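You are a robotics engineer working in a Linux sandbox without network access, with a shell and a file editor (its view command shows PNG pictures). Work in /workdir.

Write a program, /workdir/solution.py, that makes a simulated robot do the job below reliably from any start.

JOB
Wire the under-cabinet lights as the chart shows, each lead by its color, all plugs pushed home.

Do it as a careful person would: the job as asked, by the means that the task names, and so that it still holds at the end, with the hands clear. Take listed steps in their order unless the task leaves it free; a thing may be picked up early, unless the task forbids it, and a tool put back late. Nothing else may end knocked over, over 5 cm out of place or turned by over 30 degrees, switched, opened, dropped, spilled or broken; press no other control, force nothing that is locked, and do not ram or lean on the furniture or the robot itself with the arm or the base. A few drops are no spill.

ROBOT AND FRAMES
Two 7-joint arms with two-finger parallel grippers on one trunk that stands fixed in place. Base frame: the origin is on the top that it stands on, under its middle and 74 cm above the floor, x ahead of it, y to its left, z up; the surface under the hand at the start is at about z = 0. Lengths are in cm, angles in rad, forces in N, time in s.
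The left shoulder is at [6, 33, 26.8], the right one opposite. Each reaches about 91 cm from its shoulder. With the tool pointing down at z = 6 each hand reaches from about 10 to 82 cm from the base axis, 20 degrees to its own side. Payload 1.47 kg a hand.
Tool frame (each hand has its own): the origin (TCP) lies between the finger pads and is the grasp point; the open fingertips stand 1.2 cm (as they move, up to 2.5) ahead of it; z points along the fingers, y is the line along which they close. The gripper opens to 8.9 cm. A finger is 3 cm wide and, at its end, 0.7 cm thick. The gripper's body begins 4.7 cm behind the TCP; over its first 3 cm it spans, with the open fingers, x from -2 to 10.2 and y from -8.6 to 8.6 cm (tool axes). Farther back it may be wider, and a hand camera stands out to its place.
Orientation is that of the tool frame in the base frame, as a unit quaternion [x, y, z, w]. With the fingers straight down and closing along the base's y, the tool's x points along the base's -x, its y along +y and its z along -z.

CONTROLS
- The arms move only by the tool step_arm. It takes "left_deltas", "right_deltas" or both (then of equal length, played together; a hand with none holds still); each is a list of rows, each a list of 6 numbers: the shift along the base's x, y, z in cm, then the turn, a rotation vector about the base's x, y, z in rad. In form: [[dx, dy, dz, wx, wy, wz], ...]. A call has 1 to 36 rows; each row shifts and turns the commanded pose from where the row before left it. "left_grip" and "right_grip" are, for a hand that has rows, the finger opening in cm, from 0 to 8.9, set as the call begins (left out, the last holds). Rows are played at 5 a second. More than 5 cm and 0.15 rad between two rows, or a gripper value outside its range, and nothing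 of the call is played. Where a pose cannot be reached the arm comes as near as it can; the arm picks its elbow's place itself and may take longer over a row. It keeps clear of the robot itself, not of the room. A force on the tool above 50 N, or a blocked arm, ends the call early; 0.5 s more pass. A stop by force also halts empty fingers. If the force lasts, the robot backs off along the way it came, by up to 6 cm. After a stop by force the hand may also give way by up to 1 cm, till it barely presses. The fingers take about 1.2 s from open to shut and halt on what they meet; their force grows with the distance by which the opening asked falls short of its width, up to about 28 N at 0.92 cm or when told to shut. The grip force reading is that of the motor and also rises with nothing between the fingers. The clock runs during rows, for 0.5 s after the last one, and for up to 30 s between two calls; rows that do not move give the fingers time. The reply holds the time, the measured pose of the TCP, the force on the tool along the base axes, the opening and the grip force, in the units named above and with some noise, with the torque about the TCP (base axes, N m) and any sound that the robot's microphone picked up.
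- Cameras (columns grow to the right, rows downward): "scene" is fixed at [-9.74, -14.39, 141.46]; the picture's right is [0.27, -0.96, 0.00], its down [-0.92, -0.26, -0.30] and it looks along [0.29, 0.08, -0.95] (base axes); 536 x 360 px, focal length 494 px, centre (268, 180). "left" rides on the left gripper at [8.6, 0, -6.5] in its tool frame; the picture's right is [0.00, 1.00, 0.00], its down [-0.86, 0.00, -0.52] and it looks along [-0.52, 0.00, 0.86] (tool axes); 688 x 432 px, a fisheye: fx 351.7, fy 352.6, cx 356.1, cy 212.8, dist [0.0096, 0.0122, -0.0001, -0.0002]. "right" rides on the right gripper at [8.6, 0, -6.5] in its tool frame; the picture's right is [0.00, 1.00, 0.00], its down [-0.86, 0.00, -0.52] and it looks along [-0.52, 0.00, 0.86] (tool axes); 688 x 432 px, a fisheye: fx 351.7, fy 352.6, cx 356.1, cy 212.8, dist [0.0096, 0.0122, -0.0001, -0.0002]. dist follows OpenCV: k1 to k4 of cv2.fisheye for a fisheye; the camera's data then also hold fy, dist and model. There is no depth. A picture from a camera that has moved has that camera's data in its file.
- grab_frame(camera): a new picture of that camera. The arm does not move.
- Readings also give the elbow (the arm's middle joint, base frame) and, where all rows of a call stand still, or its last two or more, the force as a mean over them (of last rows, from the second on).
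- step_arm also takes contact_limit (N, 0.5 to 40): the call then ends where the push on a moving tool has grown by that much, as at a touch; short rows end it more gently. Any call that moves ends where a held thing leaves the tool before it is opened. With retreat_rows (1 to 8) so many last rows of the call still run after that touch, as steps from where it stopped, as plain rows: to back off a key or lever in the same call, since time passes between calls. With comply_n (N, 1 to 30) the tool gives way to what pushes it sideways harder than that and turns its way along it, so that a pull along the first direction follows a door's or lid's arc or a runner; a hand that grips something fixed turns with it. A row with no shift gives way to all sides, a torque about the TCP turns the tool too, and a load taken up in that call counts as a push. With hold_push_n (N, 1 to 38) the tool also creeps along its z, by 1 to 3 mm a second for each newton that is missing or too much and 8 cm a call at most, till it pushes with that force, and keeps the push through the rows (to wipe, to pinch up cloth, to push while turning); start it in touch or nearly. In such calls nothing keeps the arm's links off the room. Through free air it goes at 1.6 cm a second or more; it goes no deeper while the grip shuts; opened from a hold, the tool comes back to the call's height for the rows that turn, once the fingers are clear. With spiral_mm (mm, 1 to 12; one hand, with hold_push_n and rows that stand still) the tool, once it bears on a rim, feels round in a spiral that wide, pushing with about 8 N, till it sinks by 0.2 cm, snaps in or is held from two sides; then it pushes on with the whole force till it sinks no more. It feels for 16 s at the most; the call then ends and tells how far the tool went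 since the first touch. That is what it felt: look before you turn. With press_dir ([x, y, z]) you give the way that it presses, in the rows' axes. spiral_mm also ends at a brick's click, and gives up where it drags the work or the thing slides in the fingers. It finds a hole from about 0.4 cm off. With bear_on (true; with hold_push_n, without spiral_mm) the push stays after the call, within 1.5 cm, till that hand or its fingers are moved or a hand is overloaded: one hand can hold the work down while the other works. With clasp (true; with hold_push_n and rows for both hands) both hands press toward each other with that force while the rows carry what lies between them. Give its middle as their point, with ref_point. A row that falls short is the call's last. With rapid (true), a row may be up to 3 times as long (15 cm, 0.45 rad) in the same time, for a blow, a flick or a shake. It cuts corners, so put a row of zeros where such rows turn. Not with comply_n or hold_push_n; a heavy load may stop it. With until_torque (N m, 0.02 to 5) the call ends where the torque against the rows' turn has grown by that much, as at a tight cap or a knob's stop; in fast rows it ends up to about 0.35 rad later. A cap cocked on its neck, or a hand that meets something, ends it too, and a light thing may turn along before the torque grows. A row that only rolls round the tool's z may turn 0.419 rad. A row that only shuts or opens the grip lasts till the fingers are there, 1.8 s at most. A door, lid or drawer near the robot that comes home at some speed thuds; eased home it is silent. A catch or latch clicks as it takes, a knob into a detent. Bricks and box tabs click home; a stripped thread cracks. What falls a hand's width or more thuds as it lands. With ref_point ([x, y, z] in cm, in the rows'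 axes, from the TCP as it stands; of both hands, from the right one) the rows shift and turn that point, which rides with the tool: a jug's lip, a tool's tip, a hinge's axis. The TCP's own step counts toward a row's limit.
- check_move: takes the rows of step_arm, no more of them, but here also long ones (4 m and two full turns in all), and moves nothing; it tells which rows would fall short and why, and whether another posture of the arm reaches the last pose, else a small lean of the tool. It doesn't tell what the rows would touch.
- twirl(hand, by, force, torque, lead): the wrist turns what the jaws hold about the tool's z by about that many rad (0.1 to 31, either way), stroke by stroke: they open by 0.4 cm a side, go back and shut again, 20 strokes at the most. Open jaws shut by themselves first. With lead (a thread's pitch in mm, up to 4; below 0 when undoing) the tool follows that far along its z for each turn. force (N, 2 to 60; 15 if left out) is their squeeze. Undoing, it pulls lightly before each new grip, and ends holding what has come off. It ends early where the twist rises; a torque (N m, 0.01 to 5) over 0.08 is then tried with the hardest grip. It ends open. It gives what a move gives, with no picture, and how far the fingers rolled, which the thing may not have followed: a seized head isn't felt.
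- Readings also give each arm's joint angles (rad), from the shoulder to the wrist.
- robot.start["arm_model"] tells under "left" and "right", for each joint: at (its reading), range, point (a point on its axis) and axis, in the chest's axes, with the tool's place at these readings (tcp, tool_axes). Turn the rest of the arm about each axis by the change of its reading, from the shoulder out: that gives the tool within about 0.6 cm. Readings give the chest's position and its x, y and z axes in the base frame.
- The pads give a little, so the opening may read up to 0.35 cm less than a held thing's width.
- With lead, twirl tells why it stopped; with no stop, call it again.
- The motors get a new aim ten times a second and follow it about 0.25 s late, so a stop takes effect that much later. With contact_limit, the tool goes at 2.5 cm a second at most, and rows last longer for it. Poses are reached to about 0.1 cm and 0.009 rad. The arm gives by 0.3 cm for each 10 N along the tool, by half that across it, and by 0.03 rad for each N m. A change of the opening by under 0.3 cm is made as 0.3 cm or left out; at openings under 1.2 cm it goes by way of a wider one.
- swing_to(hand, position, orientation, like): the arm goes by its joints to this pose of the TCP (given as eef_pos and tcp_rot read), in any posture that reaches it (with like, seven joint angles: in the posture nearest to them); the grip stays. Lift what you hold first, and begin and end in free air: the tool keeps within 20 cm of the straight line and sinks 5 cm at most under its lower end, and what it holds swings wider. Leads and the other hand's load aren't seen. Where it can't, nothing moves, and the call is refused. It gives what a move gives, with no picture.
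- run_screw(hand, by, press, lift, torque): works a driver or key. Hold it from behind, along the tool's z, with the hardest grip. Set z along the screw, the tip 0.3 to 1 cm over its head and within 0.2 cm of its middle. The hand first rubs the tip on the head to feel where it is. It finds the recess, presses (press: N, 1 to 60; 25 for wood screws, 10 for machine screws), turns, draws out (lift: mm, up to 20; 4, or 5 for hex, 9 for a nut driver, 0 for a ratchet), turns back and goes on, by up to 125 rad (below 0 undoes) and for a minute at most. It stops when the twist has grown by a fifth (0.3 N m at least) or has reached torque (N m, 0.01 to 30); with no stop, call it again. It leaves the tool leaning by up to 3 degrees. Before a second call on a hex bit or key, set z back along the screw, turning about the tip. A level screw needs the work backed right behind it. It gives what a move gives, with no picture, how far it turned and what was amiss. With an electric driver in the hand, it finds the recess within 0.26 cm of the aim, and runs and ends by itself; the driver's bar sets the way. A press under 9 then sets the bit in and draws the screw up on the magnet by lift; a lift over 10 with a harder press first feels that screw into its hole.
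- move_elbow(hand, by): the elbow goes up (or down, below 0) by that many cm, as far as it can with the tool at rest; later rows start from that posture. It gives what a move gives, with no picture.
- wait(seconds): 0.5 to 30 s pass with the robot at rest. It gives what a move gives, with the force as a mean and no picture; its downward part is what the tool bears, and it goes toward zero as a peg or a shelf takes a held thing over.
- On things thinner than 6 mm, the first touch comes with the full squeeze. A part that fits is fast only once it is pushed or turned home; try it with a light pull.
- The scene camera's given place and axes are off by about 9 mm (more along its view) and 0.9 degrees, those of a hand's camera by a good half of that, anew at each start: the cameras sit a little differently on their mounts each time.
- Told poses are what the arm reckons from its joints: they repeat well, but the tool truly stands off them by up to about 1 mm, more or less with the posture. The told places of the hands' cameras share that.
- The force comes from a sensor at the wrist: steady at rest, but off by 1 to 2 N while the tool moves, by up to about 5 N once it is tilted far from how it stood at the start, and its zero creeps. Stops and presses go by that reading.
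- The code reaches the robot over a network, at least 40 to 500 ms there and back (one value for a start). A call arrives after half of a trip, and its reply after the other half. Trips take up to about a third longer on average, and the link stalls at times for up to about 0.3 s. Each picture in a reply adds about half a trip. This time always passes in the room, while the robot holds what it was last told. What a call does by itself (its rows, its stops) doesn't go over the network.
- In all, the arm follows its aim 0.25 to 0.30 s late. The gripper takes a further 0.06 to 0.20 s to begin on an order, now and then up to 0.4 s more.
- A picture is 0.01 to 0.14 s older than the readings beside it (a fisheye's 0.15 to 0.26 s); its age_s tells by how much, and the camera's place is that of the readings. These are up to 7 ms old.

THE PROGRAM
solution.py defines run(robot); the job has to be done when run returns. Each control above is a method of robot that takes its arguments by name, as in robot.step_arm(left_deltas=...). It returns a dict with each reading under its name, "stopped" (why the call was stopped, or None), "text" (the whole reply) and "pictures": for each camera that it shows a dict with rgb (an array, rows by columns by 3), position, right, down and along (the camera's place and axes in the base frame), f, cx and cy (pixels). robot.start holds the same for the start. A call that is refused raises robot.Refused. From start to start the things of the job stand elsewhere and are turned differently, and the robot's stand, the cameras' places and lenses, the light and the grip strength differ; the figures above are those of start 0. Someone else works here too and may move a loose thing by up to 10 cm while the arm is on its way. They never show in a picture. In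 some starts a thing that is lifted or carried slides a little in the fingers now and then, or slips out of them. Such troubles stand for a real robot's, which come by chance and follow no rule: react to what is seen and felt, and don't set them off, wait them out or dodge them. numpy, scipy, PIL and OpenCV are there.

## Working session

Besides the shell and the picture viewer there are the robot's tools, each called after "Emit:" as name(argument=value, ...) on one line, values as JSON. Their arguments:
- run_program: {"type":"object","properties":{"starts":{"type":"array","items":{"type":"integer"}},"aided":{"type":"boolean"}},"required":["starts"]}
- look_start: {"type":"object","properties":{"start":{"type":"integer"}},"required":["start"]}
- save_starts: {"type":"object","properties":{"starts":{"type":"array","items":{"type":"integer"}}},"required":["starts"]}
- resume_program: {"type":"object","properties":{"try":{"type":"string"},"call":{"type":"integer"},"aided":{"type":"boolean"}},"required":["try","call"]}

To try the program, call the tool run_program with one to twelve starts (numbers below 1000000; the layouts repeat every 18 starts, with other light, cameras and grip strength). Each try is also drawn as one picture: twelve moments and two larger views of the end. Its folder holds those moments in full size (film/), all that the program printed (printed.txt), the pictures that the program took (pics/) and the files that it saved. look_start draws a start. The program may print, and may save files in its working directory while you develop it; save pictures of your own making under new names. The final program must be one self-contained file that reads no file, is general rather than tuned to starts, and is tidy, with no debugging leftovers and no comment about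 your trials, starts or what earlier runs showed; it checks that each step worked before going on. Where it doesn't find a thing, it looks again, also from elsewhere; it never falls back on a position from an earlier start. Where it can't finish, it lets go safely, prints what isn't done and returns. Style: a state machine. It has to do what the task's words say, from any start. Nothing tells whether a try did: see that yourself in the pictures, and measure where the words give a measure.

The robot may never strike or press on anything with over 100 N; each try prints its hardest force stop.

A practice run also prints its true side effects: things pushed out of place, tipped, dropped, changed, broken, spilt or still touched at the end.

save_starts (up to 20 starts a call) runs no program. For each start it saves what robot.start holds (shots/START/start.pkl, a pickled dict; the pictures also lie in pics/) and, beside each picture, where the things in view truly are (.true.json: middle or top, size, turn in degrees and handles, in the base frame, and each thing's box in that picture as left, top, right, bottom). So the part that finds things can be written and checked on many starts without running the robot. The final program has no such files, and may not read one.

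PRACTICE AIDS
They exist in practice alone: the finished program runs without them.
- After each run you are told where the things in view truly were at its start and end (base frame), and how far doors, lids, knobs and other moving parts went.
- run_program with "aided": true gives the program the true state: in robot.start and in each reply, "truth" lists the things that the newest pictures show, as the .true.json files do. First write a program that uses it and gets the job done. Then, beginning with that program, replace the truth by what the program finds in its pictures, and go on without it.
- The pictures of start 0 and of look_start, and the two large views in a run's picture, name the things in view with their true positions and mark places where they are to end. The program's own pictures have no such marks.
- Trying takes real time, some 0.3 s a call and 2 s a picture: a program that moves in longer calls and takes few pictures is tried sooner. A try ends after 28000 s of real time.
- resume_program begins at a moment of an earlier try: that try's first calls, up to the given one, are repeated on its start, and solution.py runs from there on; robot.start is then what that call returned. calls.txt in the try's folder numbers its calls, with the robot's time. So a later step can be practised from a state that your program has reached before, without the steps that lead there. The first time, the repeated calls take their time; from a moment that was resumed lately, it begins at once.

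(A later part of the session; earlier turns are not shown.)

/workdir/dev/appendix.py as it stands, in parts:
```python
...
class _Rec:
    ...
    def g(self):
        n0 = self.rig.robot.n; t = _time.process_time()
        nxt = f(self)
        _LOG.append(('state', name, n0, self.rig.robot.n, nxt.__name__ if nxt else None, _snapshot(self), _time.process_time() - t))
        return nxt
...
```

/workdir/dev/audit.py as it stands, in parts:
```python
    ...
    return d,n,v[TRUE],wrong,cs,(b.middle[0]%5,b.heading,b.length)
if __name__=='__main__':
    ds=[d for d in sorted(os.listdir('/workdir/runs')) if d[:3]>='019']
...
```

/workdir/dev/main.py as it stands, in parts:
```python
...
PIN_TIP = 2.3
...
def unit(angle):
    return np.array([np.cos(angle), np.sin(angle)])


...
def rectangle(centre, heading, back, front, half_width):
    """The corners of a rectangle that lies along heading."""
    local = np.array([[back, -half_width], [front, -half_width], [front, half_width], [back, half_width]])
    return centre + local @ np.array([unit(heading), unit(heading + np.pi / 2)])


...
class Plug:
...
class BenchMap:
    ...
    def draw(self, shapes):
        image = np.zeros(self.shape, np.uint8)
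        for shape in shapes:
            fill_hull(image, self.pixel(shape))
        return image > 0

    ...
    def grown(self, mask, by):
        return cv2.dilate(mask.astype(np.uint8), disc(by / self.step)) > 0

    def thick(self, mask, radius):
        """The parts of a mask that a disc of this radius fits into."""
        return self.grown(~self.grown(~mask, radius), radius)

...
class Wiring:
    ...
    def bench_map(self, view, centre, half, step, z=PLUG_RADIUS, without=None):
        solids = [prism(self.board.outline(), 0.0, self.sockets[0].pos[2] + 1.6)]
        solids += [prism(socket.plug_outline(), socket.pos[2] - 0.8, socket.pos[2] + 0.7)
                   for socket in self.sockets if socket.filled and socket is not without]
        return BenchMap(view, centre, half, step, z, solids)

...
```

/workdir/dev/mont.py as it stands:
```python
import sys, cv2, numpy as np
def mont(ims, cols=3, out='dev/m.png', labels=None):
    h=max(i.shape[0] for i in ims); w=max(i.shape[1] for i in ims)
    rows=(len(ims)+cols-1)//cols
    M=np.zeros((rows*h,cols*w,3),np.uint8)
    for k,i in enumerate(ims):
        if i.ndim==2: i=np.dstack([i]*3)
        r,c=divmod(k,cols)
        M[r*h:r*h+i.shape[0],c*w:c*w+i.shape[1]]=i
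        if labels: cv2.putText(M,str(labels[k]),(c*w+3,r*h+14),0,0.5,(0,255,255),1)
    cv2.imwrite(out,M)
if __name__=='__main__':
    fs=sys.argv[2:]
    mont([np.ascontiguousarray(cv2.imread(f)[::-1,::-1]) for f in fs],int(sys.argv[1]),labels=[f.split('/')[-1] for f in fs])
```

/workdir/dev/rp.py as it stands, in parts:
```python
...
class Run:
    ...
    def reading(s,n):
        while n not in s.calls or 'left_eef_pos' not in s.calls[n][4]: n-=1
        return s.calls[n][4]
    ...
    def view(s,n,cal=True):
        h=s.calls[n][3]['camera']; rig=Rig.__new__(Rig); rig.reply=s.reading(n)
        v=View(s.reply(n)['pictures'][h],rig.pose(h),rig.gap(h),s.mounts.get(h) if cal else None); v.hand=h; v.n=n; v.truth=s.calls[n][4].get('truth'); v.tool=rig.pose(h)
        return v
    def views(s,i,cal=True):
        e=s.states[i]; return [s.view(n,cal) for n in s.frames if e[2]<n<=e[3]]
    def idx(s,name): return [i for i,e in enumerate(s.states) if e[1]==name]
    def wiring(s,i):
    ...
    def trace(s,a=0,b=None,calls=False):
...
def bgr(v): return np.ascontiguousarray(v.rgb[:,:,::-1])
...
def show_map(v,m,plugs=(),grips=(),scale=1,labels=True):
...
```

```bash
cd /workdir; cp dev/main.py solution.py; cat > /tmp/h.py <<'EOF'
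import sys; sys.path.insert(0,'/workdir/dev')
from rp import *
for d in ('028_start310','028_start321'):
    r=Run(d); print(d)
    for i,e in enumerate(r.states):
        if e[1]=='carry' and e[4]=='put_down':
            r.trace(i-2,i-1); r.trace(i,i+1,True); print('   hold',e[5]['hold'])
r=Run('028_start317'); n=len(r.states)
i=[k for k,e in enumerate(r.states) if e[1]=='grasp' and e[4]=='survey'][0]
r.trace(i-6,i+6,True); r.trace(i+6,None)
EOF
python /tmp/h.py | cut -c1-190
```

```text
028_start310
46 approach [215-217] grasp left yellow [34.4  34.09] h0.96 sc1.16 ->y34.3 firm -0.6 z2.70 c0.04
48 carry [221-224] put_down 
      222 583.5 [34.05, 33.8, 7.99] gap 1.23 F [0.9, 0.5, 0.4]  
      223 586.6 [36.13, 34.29, 7.97] gap 1.23 F [0.5, 0.4, 0.1]  
   hold {'centre': array([ 0.1, -0. ,  2.1]), 'dip': np.float64(0.5850000000000003)}
51 approach [234-236] grasp left yellow [31.3  34.94] h1.02 sc1.15 ->y34.3 firm -0.6 z2.70 c0.13
53 carry [240-243] put_down 
      241 634.3 [30.97, 34.52, 8.04] gap 1.23 F [0.7, 0.6, 0.0]  
      242 637.8 [36.24, 34.32, 7.97] gap 1.23 F [0.7, 0.6, 0.3]  
   hold {'centre': array([ 0.14, -0.  ,  2.11]), 'dip': np.float64(0.5550000000000003)}
56 approach [253-255] grasp left yellow [34.6  30.25] h0.46 sc1.18 ->y34.3 firm -0.6 z2.70 c0.03
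58 carry [260-263] put_down 
      261 685.9 [34.19, 30.17, 7.96] gap 1.23 F [0.5, 0.3, -0.2]  
      262 689.1 [36.16, 34.33, 8.03] gap 1.23 F [0.5, 0.6, 0.2]  
   hold {'centre': array([ 0.05, -0.  ,  2.08]), 'dip': np.float64(0.6150000000000002)}
028_start321
41 approach [194-196] grasp left black [28.7  15.35] h0.70 sc0.97 ->y19.5 firm -0.3 z2.70 c0.57
43 carry [200-203] put_down 
      201 502.0 [28.6, 15.2, 8.07] gap 1.25 F [0.2, 0.2, -0.9]  
      202 507.0 [36.87, 19.66, 7.91] gap 1.25 F [0.4, -0.4, -0.6]  
   hold {'centre': array([0.24, 0.  , 2.09]), 'dip': np.float64(0.010000000000000134)}
73 approach [333-335] grasp right blue [ 38.7  -29.66] h5.27 sc0.97 ->y-21.9 firm -0.3 z2.70 c0.96
75 carry [339-342] put_down 
      340 841.3 [38.62, -29.18, 8.02] gap 1.25 F [-0.2, -0.2, 0.1]  
      341 845.5 [36.96, -21.94, 8.03] gap 1.25 F [-0.2, -0.3, 0.1]  
   hold {'centre': array([0.34, 0.  , 1.36]), 'dip': np.float64(0.5850000000000003)}
56 approach [265-267] grasp left black [28.4  11.54] h5.47 sc1.08 ->y14.4 firm -0.6 z2.70 c0.03
      266 578.3 [26.01, 14.19, 10.12] gap 4.56 F [-0.1, 0.0, -0.1]  
57 grasp [267-272] carry 
      268 580.9 [26.0, 14.19, 10.12] gap 2.16 F [-0.1, -0.1, 0.0]  
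      269 583.8 [28.2, 11.88, 6.6] gap 2.16 F [-0.3, 0.3, 0.1]  
      270 585.0 [28.15, 11.96, 6.47] gap 2.16 F [-0.3, 0.0, 0.1]  
      271 588.0 [28.18, 12.0, 2.62] gap 2.16 F [-0.3, 0.0, 0.3]  
      272 590.1 [28.19, 12.0, 2.62] gap 1.24 F [-0.4, 0.0, 0.3]  
58 carry [272-275] push_home 
      273 593.3 [28.18, 11.95, 8.06] gap 1.24 F [-0.2, 0.2, -0.3]  
      274 597.8 [36.71, 14.38, 7.95] gap 1.24 F [-0.4, 0.3, -0.4]  
59 push_home [275-282] survey 
      276 600.1 [36.99, 14.42, 5.37] gap 1.24 F [-0.1, 0.5, -0.2]  
      277 602.0 [39.12, 14.4, 5.36] gap 1.24 F [-0.3, 0.2, -0.3]  
      278 607.5 [40.56, 14.31, 5.29] gap 1.24 F [-1.7, -0.2, 0.1] stopped in row 25 (left hand): the force on the tool changed snap
      279 609.5 [40.55, 14.31, 5.29] gap 2.44 F [-0.1, 0.1, -0.1]  
      280 611.5 [40.55, 14.34, 7.77] gap 2.44 F [-0.2, -0.1, -0.1]  
      281 613.4 [40.55, 14.34, 7.76] gap 4.56 F [-0.1, -0.1, -0.1]  
      282 615.7 [40.59, 14.31, 11.04] gap 4.56 F [-0.5, 0.2, -0.2]  
60 survey [282-285] approach left blue [28.1  -8.17] h0.61 sc1.01 ->y6.0 body -1.8 z3.05 c1.63
      283 619.5 [32.51, 19.53, 23.01] gap 4.56 F [0.0, 0.1, -0.1]  
61 approach [285-287] grasp left blue [28.1  -8.17] h0.61 sc1.01 ->y6.0 body -2.0 z2.70 c1.96
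      286 623.9 [24.82, -10.47, 11.28] gap 4.56 F [-0.3, 0.3, -0.2]  
62 grasp [287-294] survey 
      288 626.5 [24.82, -10.46, 11.29] gap 1.72 F [-0.3, 0.4, -0.1]  
      289 629.5 [26.52, -9.43, 6.47] gap 1.72 F [-0.5, 0.3, 0.2]  
      290 632.1 [26.51, -9.32, 3.55] gap 1.76 F [-0.3, -0.6, 1.0] stopped in row 10 (left hand): the force on the tool changed 
      291 633.9 [26.57, -9.34, 3.52] gap 2.96 F [-0.4, 0.0, 0.0]  
      292 635.9 [26.54, -9.35, 6.01] gap 2.96 F [-0.4, 0.0, 0.1]  
      293 637.9 [26.55, -9.34, 6.01] gap 4.44 F [-0.6, 0.1, 0.1]  
      294 640.9 [26.57, -9.3, 11.04] gap 4.44 F [-0.5, -0.1, 0.0]  
63 survey [294-297] approach left blue [28.3 -8.3] h1.14 sc1.10 ->y6.0 firm -0.6 z2.70 c0.27
      295 644.6 [27.38, 27.55, 25.84] gap 4.44 F [-0.3, -0.1, -0.2]  
64 approach [297-299] grasp left blue [28.3 -8.3] h1.14 sc1.10 ->y6.0 firm -1.4 z2.70 c0.78
      298 649.2 [26.78, -11.69, 10.13] gap 4.44 F [-0.2, 0.2, 0.1]  
65 grasp [299-303] carry 
      300 651.9 [26.78, -11.66, 10.13] gap 1.76 F [-0.2, 0.3, 0.1]  
      301 654.5 [27.89, -9.71, 6.45] gap 1.76 F [-0.2, 0.5, 0.0]  
      302 657.5 [27.9, -9.68, 2.67] gap 1.76 F [-0.3, 0.2, 0.0]  
      303 659.5 [27.9, -9.68, 2.67] gap 1.24 F [-0.4, 0.1, 0.1]  
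66 carry [303-306] push_home 
      304 662.7 [27.95, -9.73, 8.03] gap 1.24 F [-0.3, 0.0, 0.0]  
      305 670.7 [35.78, 6.0, 8.0] gap 1.24 F [-0.3, 0.2, -0.2]  
67 push_home [306-313] survey 
      307 673.0 [36.19, 5.95, 5.42] gap 1.24 F [-0.5, 0.2, 0.0]  
      308 674.8 [38.15, 6.0, 5.36] gap 1.24 F [-0.6, 0.2, -0.1]  
      309 680.6 [39.75, 5.9, 5.25] gap 1.24 F [-0.1, -0.6, -2.0] stopped in row 27 (left hand): the force on the tool changed snap
      310 682.6 [39.75, 5.88, 5.37] gap 2.44 F [-0.7, 0.0, 0.0]  
      311 684.6 [39.7, 5.92, 7.84] gap 2.44 F [-1.1, 0.1, 0.0]  
      312 686.6 [39.69, 5.91, 7.82] gap 4.48 F [-1.2, -0.3, -0.2]  
      313 688.9 [39.72, 5.9, 10.93] gap 4.48 F [-1.3, -1.9, -1.7]  
68 survey [313-313] inspect 
69 inspect [313-316] next_doubtful 
70 press [316-326] next_doubtful 
71 press [326-336] next_doubtful 
72 press [336-346] next_doubtful 
73 press [346-356] next_doubtful 
74 press [356-366] next_doubtful 
75 press [366-376] next_doubtful 
76 press [376-386] next_doubtful 
77 press [386-396] next_doubtful 
78 press [396-406] next_doubtful 
79 press [406-416] next_doubtful 
80 inspect [416-419] survey 
81 survey [419-422] approach right red [32.5   3.51] h0.91 sc1.14 ->y-7.9 firm -0.7 z3.05 c0.71
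82 approach [422-424] grasp right red [32.5   3.51] h0.91 sc1.14 ->y-7.9 firm -0.7 z3.05 c0.92
83 grasp [424-432] survey 
84 survey [432-435] approach right red [27.4   5.07] h1.71 sc1.11 ->y-7.9 firm -0.6 z2.70 c0.03
85 approach [435-437] grasp right red [27.4   5.07] h1.71 sc1.11 ->y-7.9 firm -0.7 z3.05 c0.70
86 grasp [437-441] carry 
87 carry [441-444] push_home 
88 push_home [444-451] survey 
89 survey [451-451] inspect 
90 inspect [451-454] next_doubtful 
91 press [454-464] next_doubtful 
92 press [464-474] next_doubtful 
93 press [474-484] next_doubtful 
94 press [484-494] next_doubtful 
95 press [494-505] next_doubtful 
96 press [505-515] next_doubtful 
97 press [515-525] next_doubtful 
98 press [525-535] next_doubtful 
99 press [535-545] next_doubtful 
100 inspect [545-548] finish 
101 finish [548-549] None 
```

View /workdir/runs/028_start317/film.png

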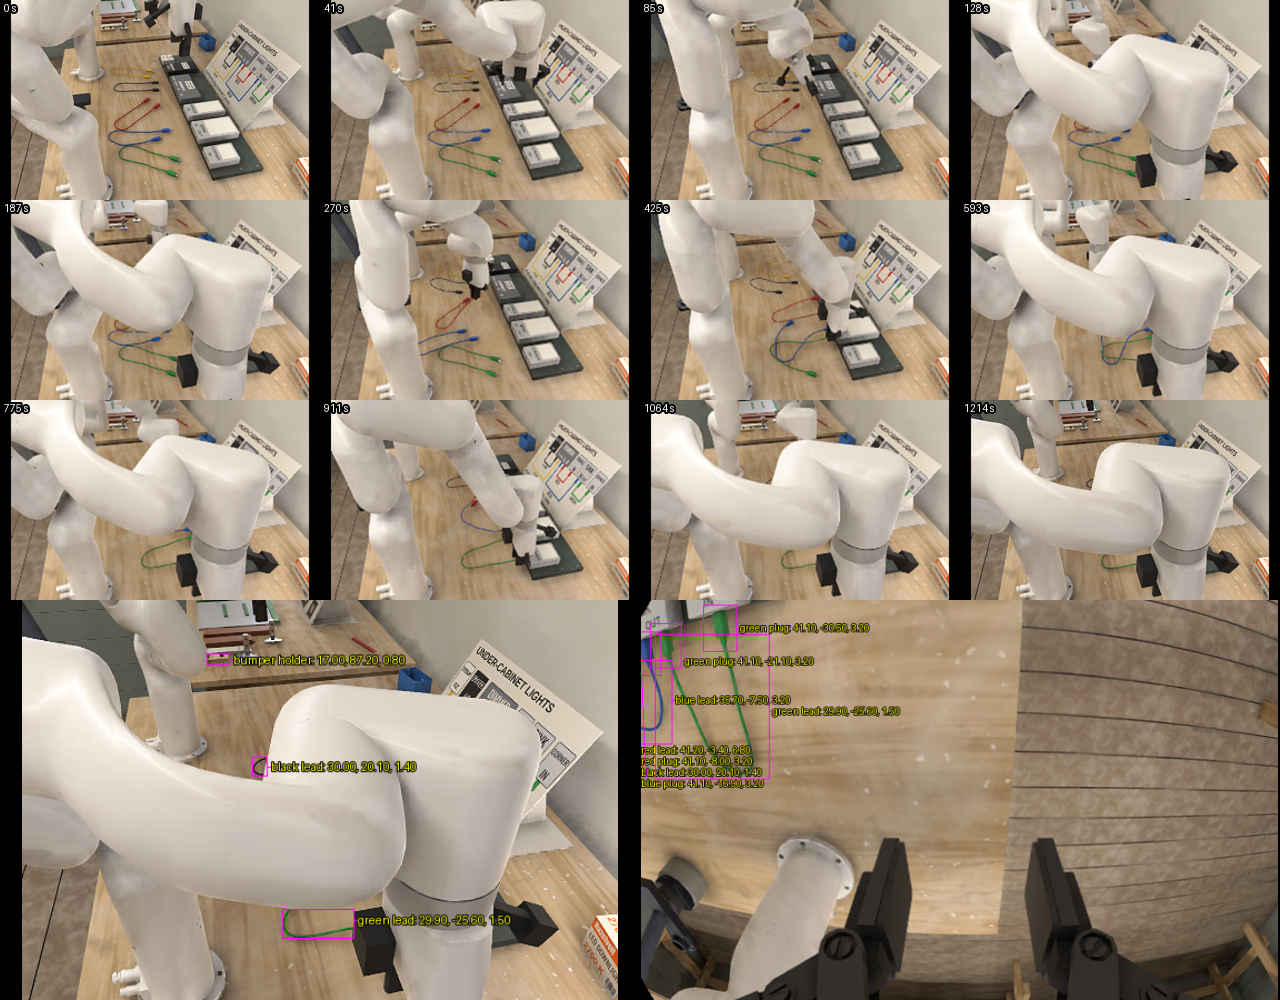

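```bash
cd /workdir; cat > /tmp/h.py <<'EOF'
import sys; sys.path.insert(0,'/workdir/dev')
from rp import *
r=Run('028_start317')
for n,c in r.calls.items():
    if 'pop' in str(c[4].get('heard')): print('pop at',n,c[4]['heard'])
for i in (75,76,83): print(r.states[i][5]['socket']['colour'],r.states[i][5]['socket']['pos']); r.trace(i,i+1,True)
ns=[315,316,418,419,547,548]
cv2.imwrite('/tmp/m.png',np.vstack([np.hstack([bgr(r.view(n)) for n in ns[k:k+2]]) for k in (0,2,4)]))
EOF
python /tmp/h.py | cut -c1-190
```

```text
pop at 314 pop
red [42.5   1.77  3.21]
75 press [366-376] next_doubtful 
      367 806.2 [39.88, 1.81, 11.01] gap 4.56 F [-0.3, 0.2, -0.1]  
      368 808.2 [39.88, 1.82, 11.0] gap 2.16 F [-0.3, 0.2, 0.0]  
      369 809.9 [39.89, 1.81, 9.15] gap 2.16 F [-0.2, 0.2, -0.2]  
      370 812.9 [39.88, 1.76, 5.32] gap 2.16 F [-0.7, 0.3, -0.5]  
      371 814.9 [39.86, 1.73, 5.33] gap 1.24 F [-1.0, -1.3, -0.5]  
      372 818.7 [40.14, 1.69, 5.32] gap 1.24 F [-1.0, -1.1, 0.5] stopped in row 16 (left hand): the force on the tool changed 
      373 820.7 [40.14, 1.69, 5.31] gap 2.44 F [-0.2, 0.0, -0.3]  
      374 822.6 [40.15, 1.75, 7.8] gap 2.44 F [-0.4, 0.1, -0.4]  
      375 824.8 [40.15, 1.75, 7.79] gap 4.56 F [-0.3, 0.1, -0.3]  
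      376 827.1 [40.14, 1.71, 10.96] gap 4.56 F [-0.2, 0.2, -0.3]  
red [42.48 -7.95  3.21]
76 press [376-386] next_doubtful 
      377 832.1 [40.01, -7.96, 10.96] gap 4.56 F [-0.7, 0.2, 0.0]  
      378 834.1 [40.01, -7.97, 10.96] gap 2.16 F [-0.8, 0.2, 0.0]  
      379 835.9 [39.75, -7.93, 9.05] gap 2.16 F [-0.8, 0.2, 0.3]  
      380 837.1 [39.98, -7.96, 9.17] gap 2.16 F [-0.7, 0.2, 0.1]  
      381 840.1 [39.9, -7.97, 5.29] gap 2.16 F [-0.5, 0.6, 0.3]  
      382 842.1 [39.9, -7.96, 5.29] gap 0.0 F [-0.6, 0.4, 0.2]  
      383 844.5 [39.9, -7.96, 5.29] gap 2.2 F [-0.5, 0.4, 0.3]  
      384 846.4 [39.86, -8.04, 7.7] gap 2.2 F [-0.7, 0.4, 0.1]  
      385 848.6 [39.86, -8.04, 7.7] gap 4.48 F [-0.7, 0.2, -0.1]  
      386 851.0 [39.86, -7.99, 11.04] gap 4.48 F [-0.8, 0.2, -0.2]  
red [42.48 -7.95  3.21]
83 grasp [424-432] survey 
      425 931.3 [30.27, 0.75, 10.18] gap 1.76 F [-0.6, 0.4, -0.1]  
      426 934.0 [32.01, 2.94, 6.89] gap 1.76 F [-0.6, 0.4, 0.2]  
      427 937.0 [32.02, 2.98, 3.08] gap 1.76 F [-0.8, 0.8, 0.9]  
      428 939.0 [32.04, 2.99, 3.09] gap 0.24 F [0.3, 0.7, 0.3]  
      429 941.0 [32.04, 2.99, 3.09] gap 1.76 F [-1.0, 0.7, 0.3]  
      430 943.0 [32.01, 2.97, 5.6] gap 1.76 F [-0.9, 0.8, -0.1]  
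      431 945.2 [32.0, 2.97, 5.59] gap 4.44 F [-0.7, 0.7, -0.3]  
      432 948.3 [32.02, 2.97, 10.96] gap 4.44 F [-0.6, 0.8, -0.1]  
```

View /tmp/m.png

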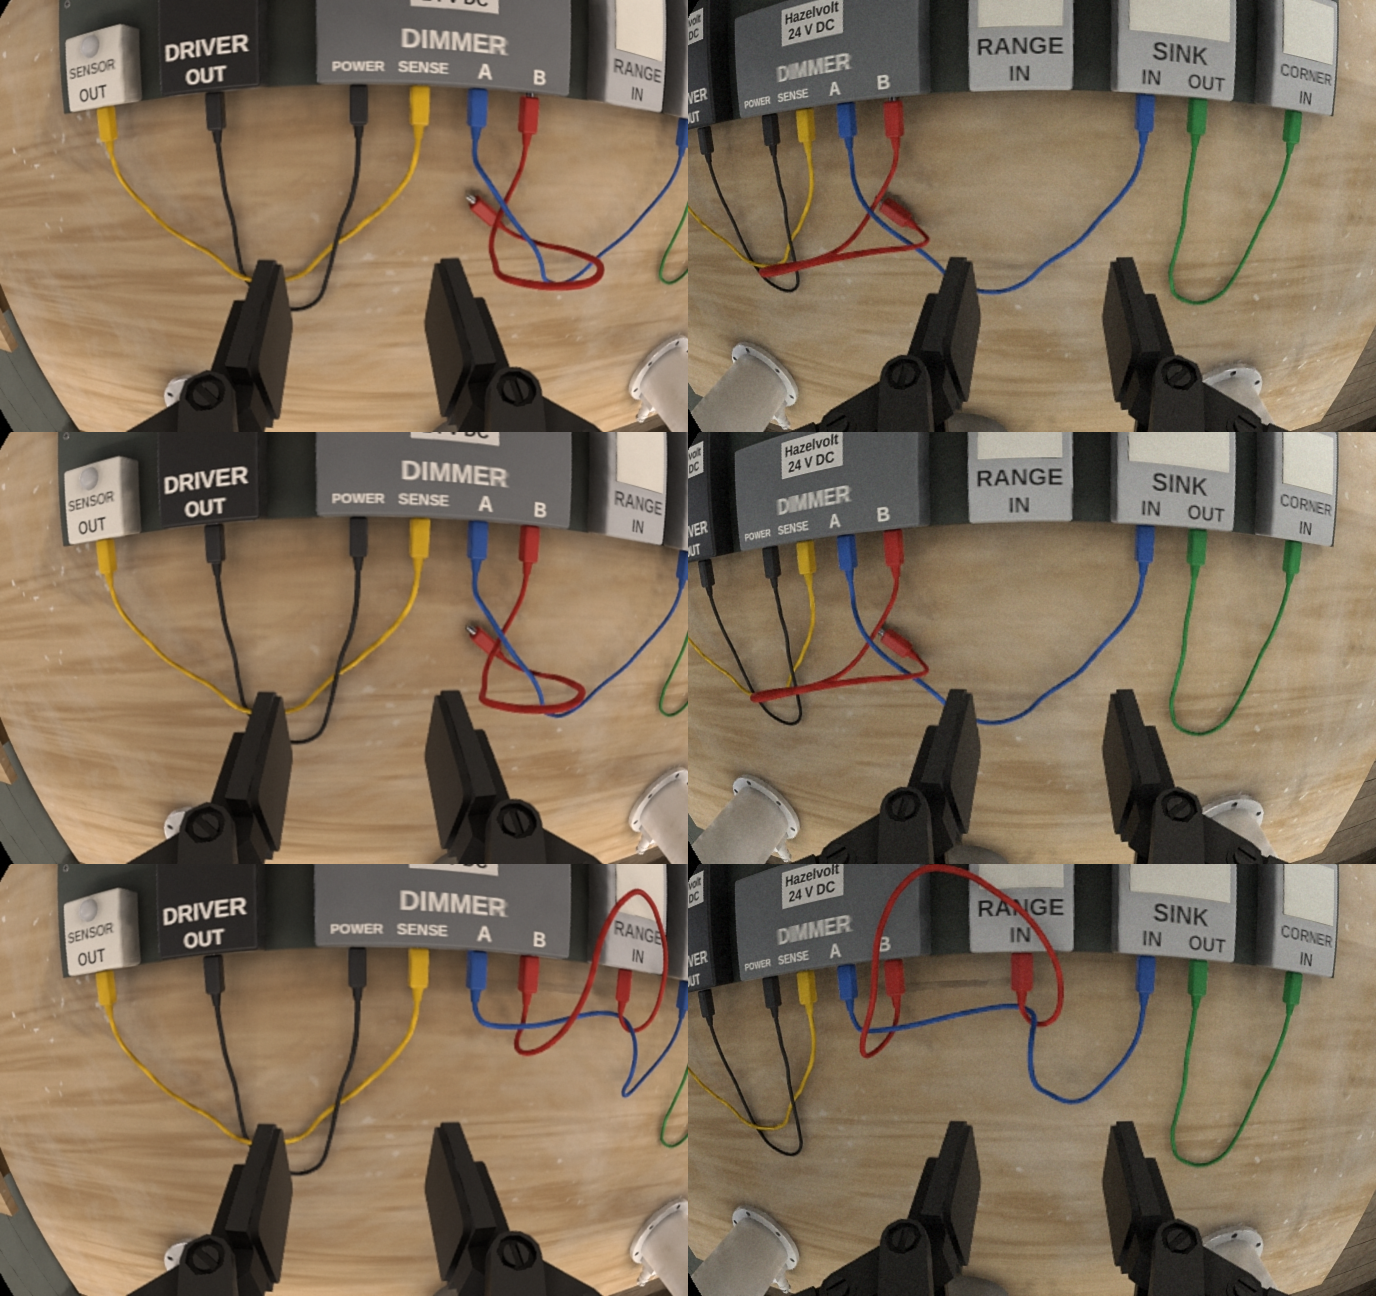

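```bash
cd /workdir; cat > /tmp/h.py <<'EOF'
import sys; sys.path.insert(0,'/workdir/dev')
from rp import *
r=Run('028_start317')
cv2.imwrite('/tmp/m.png',np.vstack([np.hstack([bgr(r.view(n)) for n in ns]) for ns in ((296,297),(299,306))]))
print(r.calls[314][4]['text'][:600])
rows=[]; tot=0; pops=[]
for d in sorted(os.listdir('/workdir/runs')):
    if d[:3]<'019' or not os.path.exists(f'/workdir/runs/{d}/log.pkl'): continue
    r=Run(d)
    pops+=[(d,n) for n,c in r.calls.items() if 'pop' in str(c[4].get('heard'))]
    for e in r.states:
        if e[1] in('push_home','put_down','press') and e[4] in('survey','next_doubtful','press'):
            h=e[5]['hand']; F=lambda n:np.array(r.reading(n)[h+'_contact_force']); tot+=1
            base=np.median([F(n) for n in range(max(e[3]-30,1),e[3])],axis=0)
            nxt=e[3]+1; pop='pop' in str(r.calls[nxt][4].get('heard')) if nxt in r.calls else False
            rows.append((round(float(np.linalg.norm(F(e[3])-base)),1),d,e[1],e[3],(F(e[3])-base).round(1).tolist(),pop))
rows.sort(reverse=True); print(tot,pops)
for x in rows[:14]: print(x)
print(np.percentile([x[0] for x in rows],[50,90,99]))
EOF
python /tmp/h.py | cut -c1-400
```

```text
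time_s: 693.1
left_eef_pos: [35.38, 14.58, 20.25]
left_tcp_rot: [0.995, 0.0, 0.101, 0.002]
left_contact_force: [-0.3, 0.2, -0.5]
left_mean force: [-0.38, 0.46, -0.42]
left_moment: [-0.03, -0.05, 0.01]
left_finger_gap: 4.52
left_grip_force: 0.1
left_joint angles: [-1.983, 0.592, 2.641, 2.63, -0.504, 0.942, 0.991]
left_elbow: [3.3, 45.49, 53.71]
right_eef_pos: [35.41, -9.39, 20.24]
right_tcp_rot: [0.995, 0.0, 0.101, 0.0]
right_contact_force: [-0.9, 0.1, -0.1]
right_mean force: [-0.61, 0.57, -0.03]
right_moment: [0.0, -0.14, -0.02]
right_finger_gap: 4.56
right_grip_force: 0.1
right_joint angles: 
1332 [('023_start239', 413), ('028_start317', 314)]
(2.8, '028_start317', 'push_home', 313, [-1.0, -2.0, -1.7], True)
(2.4, '021_start228', 'push_home', 231, [-0.9, -1.7, -1.5], False)
(1.3, '020_start210', 'push_home', 289, [-0.6, -0.9, -0.8], False)
(1.0, '020_start215', 'push_home', 410, [-0.8, 0.6, 0.1], False)
(0.9, '028_start321', 'push_home', 131, [-0.9, 0.1, 0.0], False)
(0.9, '024_start247', 'push_home', 73, [-0.8, -0.3, -0.1], False)
(0.9, '021_start231', 'push_home', 268, [0.1, -0.5, -0.8], False)
(0.9, '019_start33', 'push_home', 284, [0.6, 0.1, 0.6], False)
(0.9, '019_start202', 'push_home', 133, [0.1, -0.6, 0.7], False)
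(0.8, '028_start310', 'push_home', 133, [0.3, 0.7, 0.1], False)
(0.8, '024_start252', 'push_home', 255, [-0.2, -0.7, -0.3], False)
(0.8, '024_start248', 'put_down', 182, [-0.1, -0.4, -0.7], False)
(0.8, '023_start235', 'push_home', 229, [0.3, 0.7, -0.2], False)
(0.8, '022_start228', 'put_down', 28, [-0.1, 0.7, 0.4], False)
[0.3 0.5 0.8]
```

View /tmp/m.png

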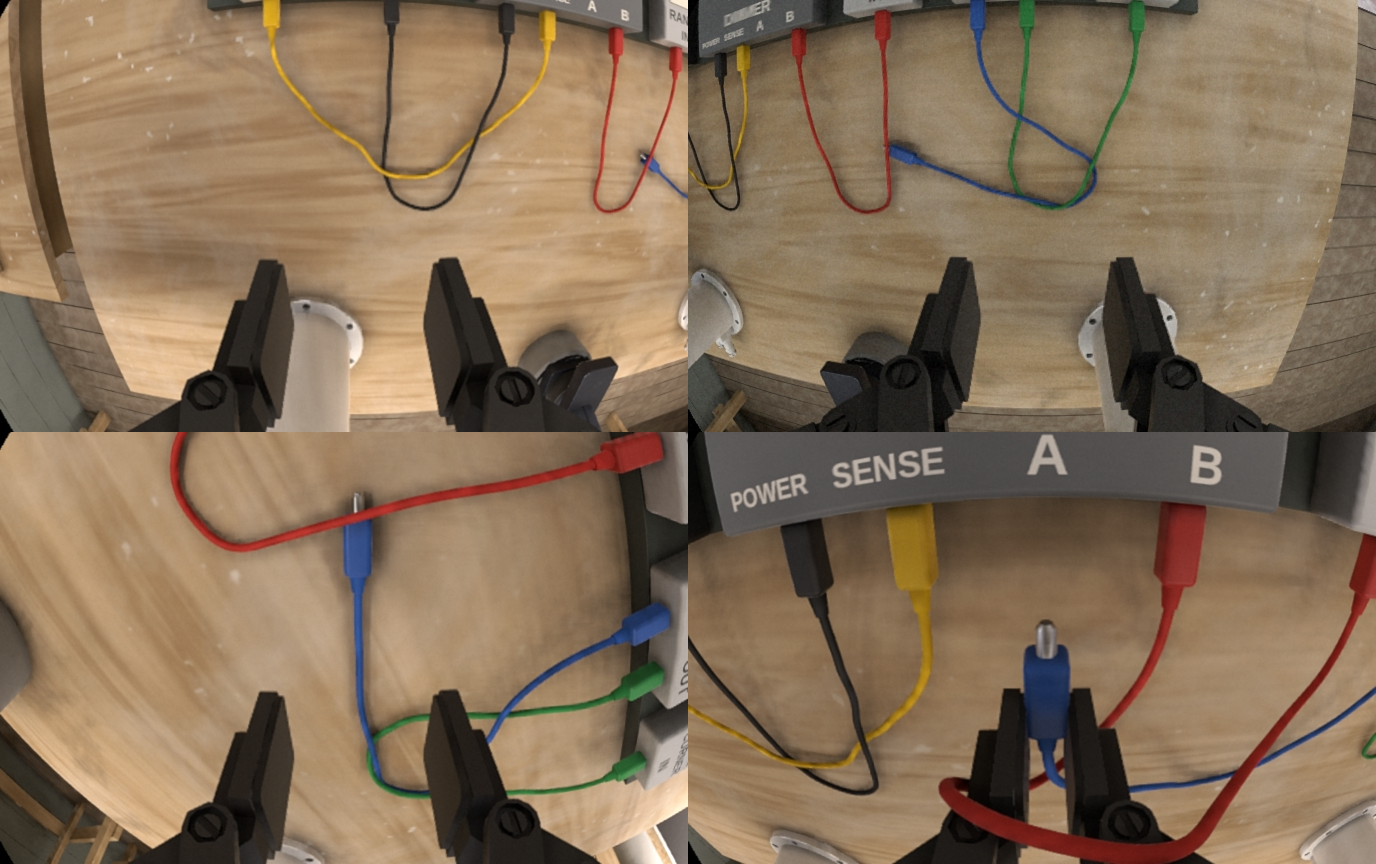

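```bash
cd /workdir; cat > dev/cov.py <<'EOF'
import sys; sys.path.insert(0,'/workdir/dev')
from rp import *
from multiprocessing import Pool
def area(m,plug):
    foreign=m.thick(m.leads&~m.masks[plug.colour],0.12)
    top=m.draw([rectangle(plug.centre,plug.heading,0.0,PIN_TIP,0.3)])
    return (foreign&m.grown(foreign&top,1.7)).sum()*m.step**2
def one(d):
    cv2.setNumThreads(1); r=Run(d); out=[]
    for i in r.idx('approach'):
        if r.states[i][4]!='grasp' or r.states[i+1][4]!='carry': continue
        w=r.wiring(i); v=r.views(i)[-1]; g=w.grip; c=g.point-g.along*unit(g.heading)
        m=w.bench_map(v,c,(6,6),0.06); p=Plug(w.plug.colour,c,g.heading,1,m); a=area(m,p)
        im=None
        if a>0.15:
            V=r.views(i+2); im=np.hstack([show_map(v,m,[p],[],1,False)[0][20:180,20:180],cv2.resize(bgr(V[0]),(255,160)) if V else np.zeros((160,255,3),np.uint8)])
            cv2.putText(im,f'{d[:3]}/{d[9:]} {i} {a:.2f}',(2,12),0,.45,(255,255,255),1)
        out.append((a,d,i,im))
    return out
if __name__=='__main__':
    ds=[d for d in sorted(os.listdir('/workdir/runs')) if d[:3]>='020' and os.path.exists(f'/workdir/runs/{d}/log.pkl')]
    with Pool(2) as p: R=sorted(sum(p.map(one,ds,1),[]),key=lambda x:-x[0])
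    print(len(R),[(t,sum(x[0]>t for x in R)) for t in (0,.2,.4,.6,.8,1.0,1.4)])
    ims=[x[3] for x in R[:27] if x[3] is not None]; ims+=[ims[0]*0]*(-len(ims)%3)
    cv2.imwrite('/tmp/m.png',np.vstack([np.hstack(ims[k:k+3]) for k in range(0,len(ims),3)]))
EOF
time python dev/cov.py
```

```text
682 [(0, np.int64(68)), (0.2, np.int64(31)), (0.4, np.int64(26)), (0.6, np.int64(15)), (0.8, np.int64(13)), (1.0, np.int64(12)), (1.4, np.int64(8))]
real	0m14.621s
user	0m24.787s
sys	0m1.945s
```

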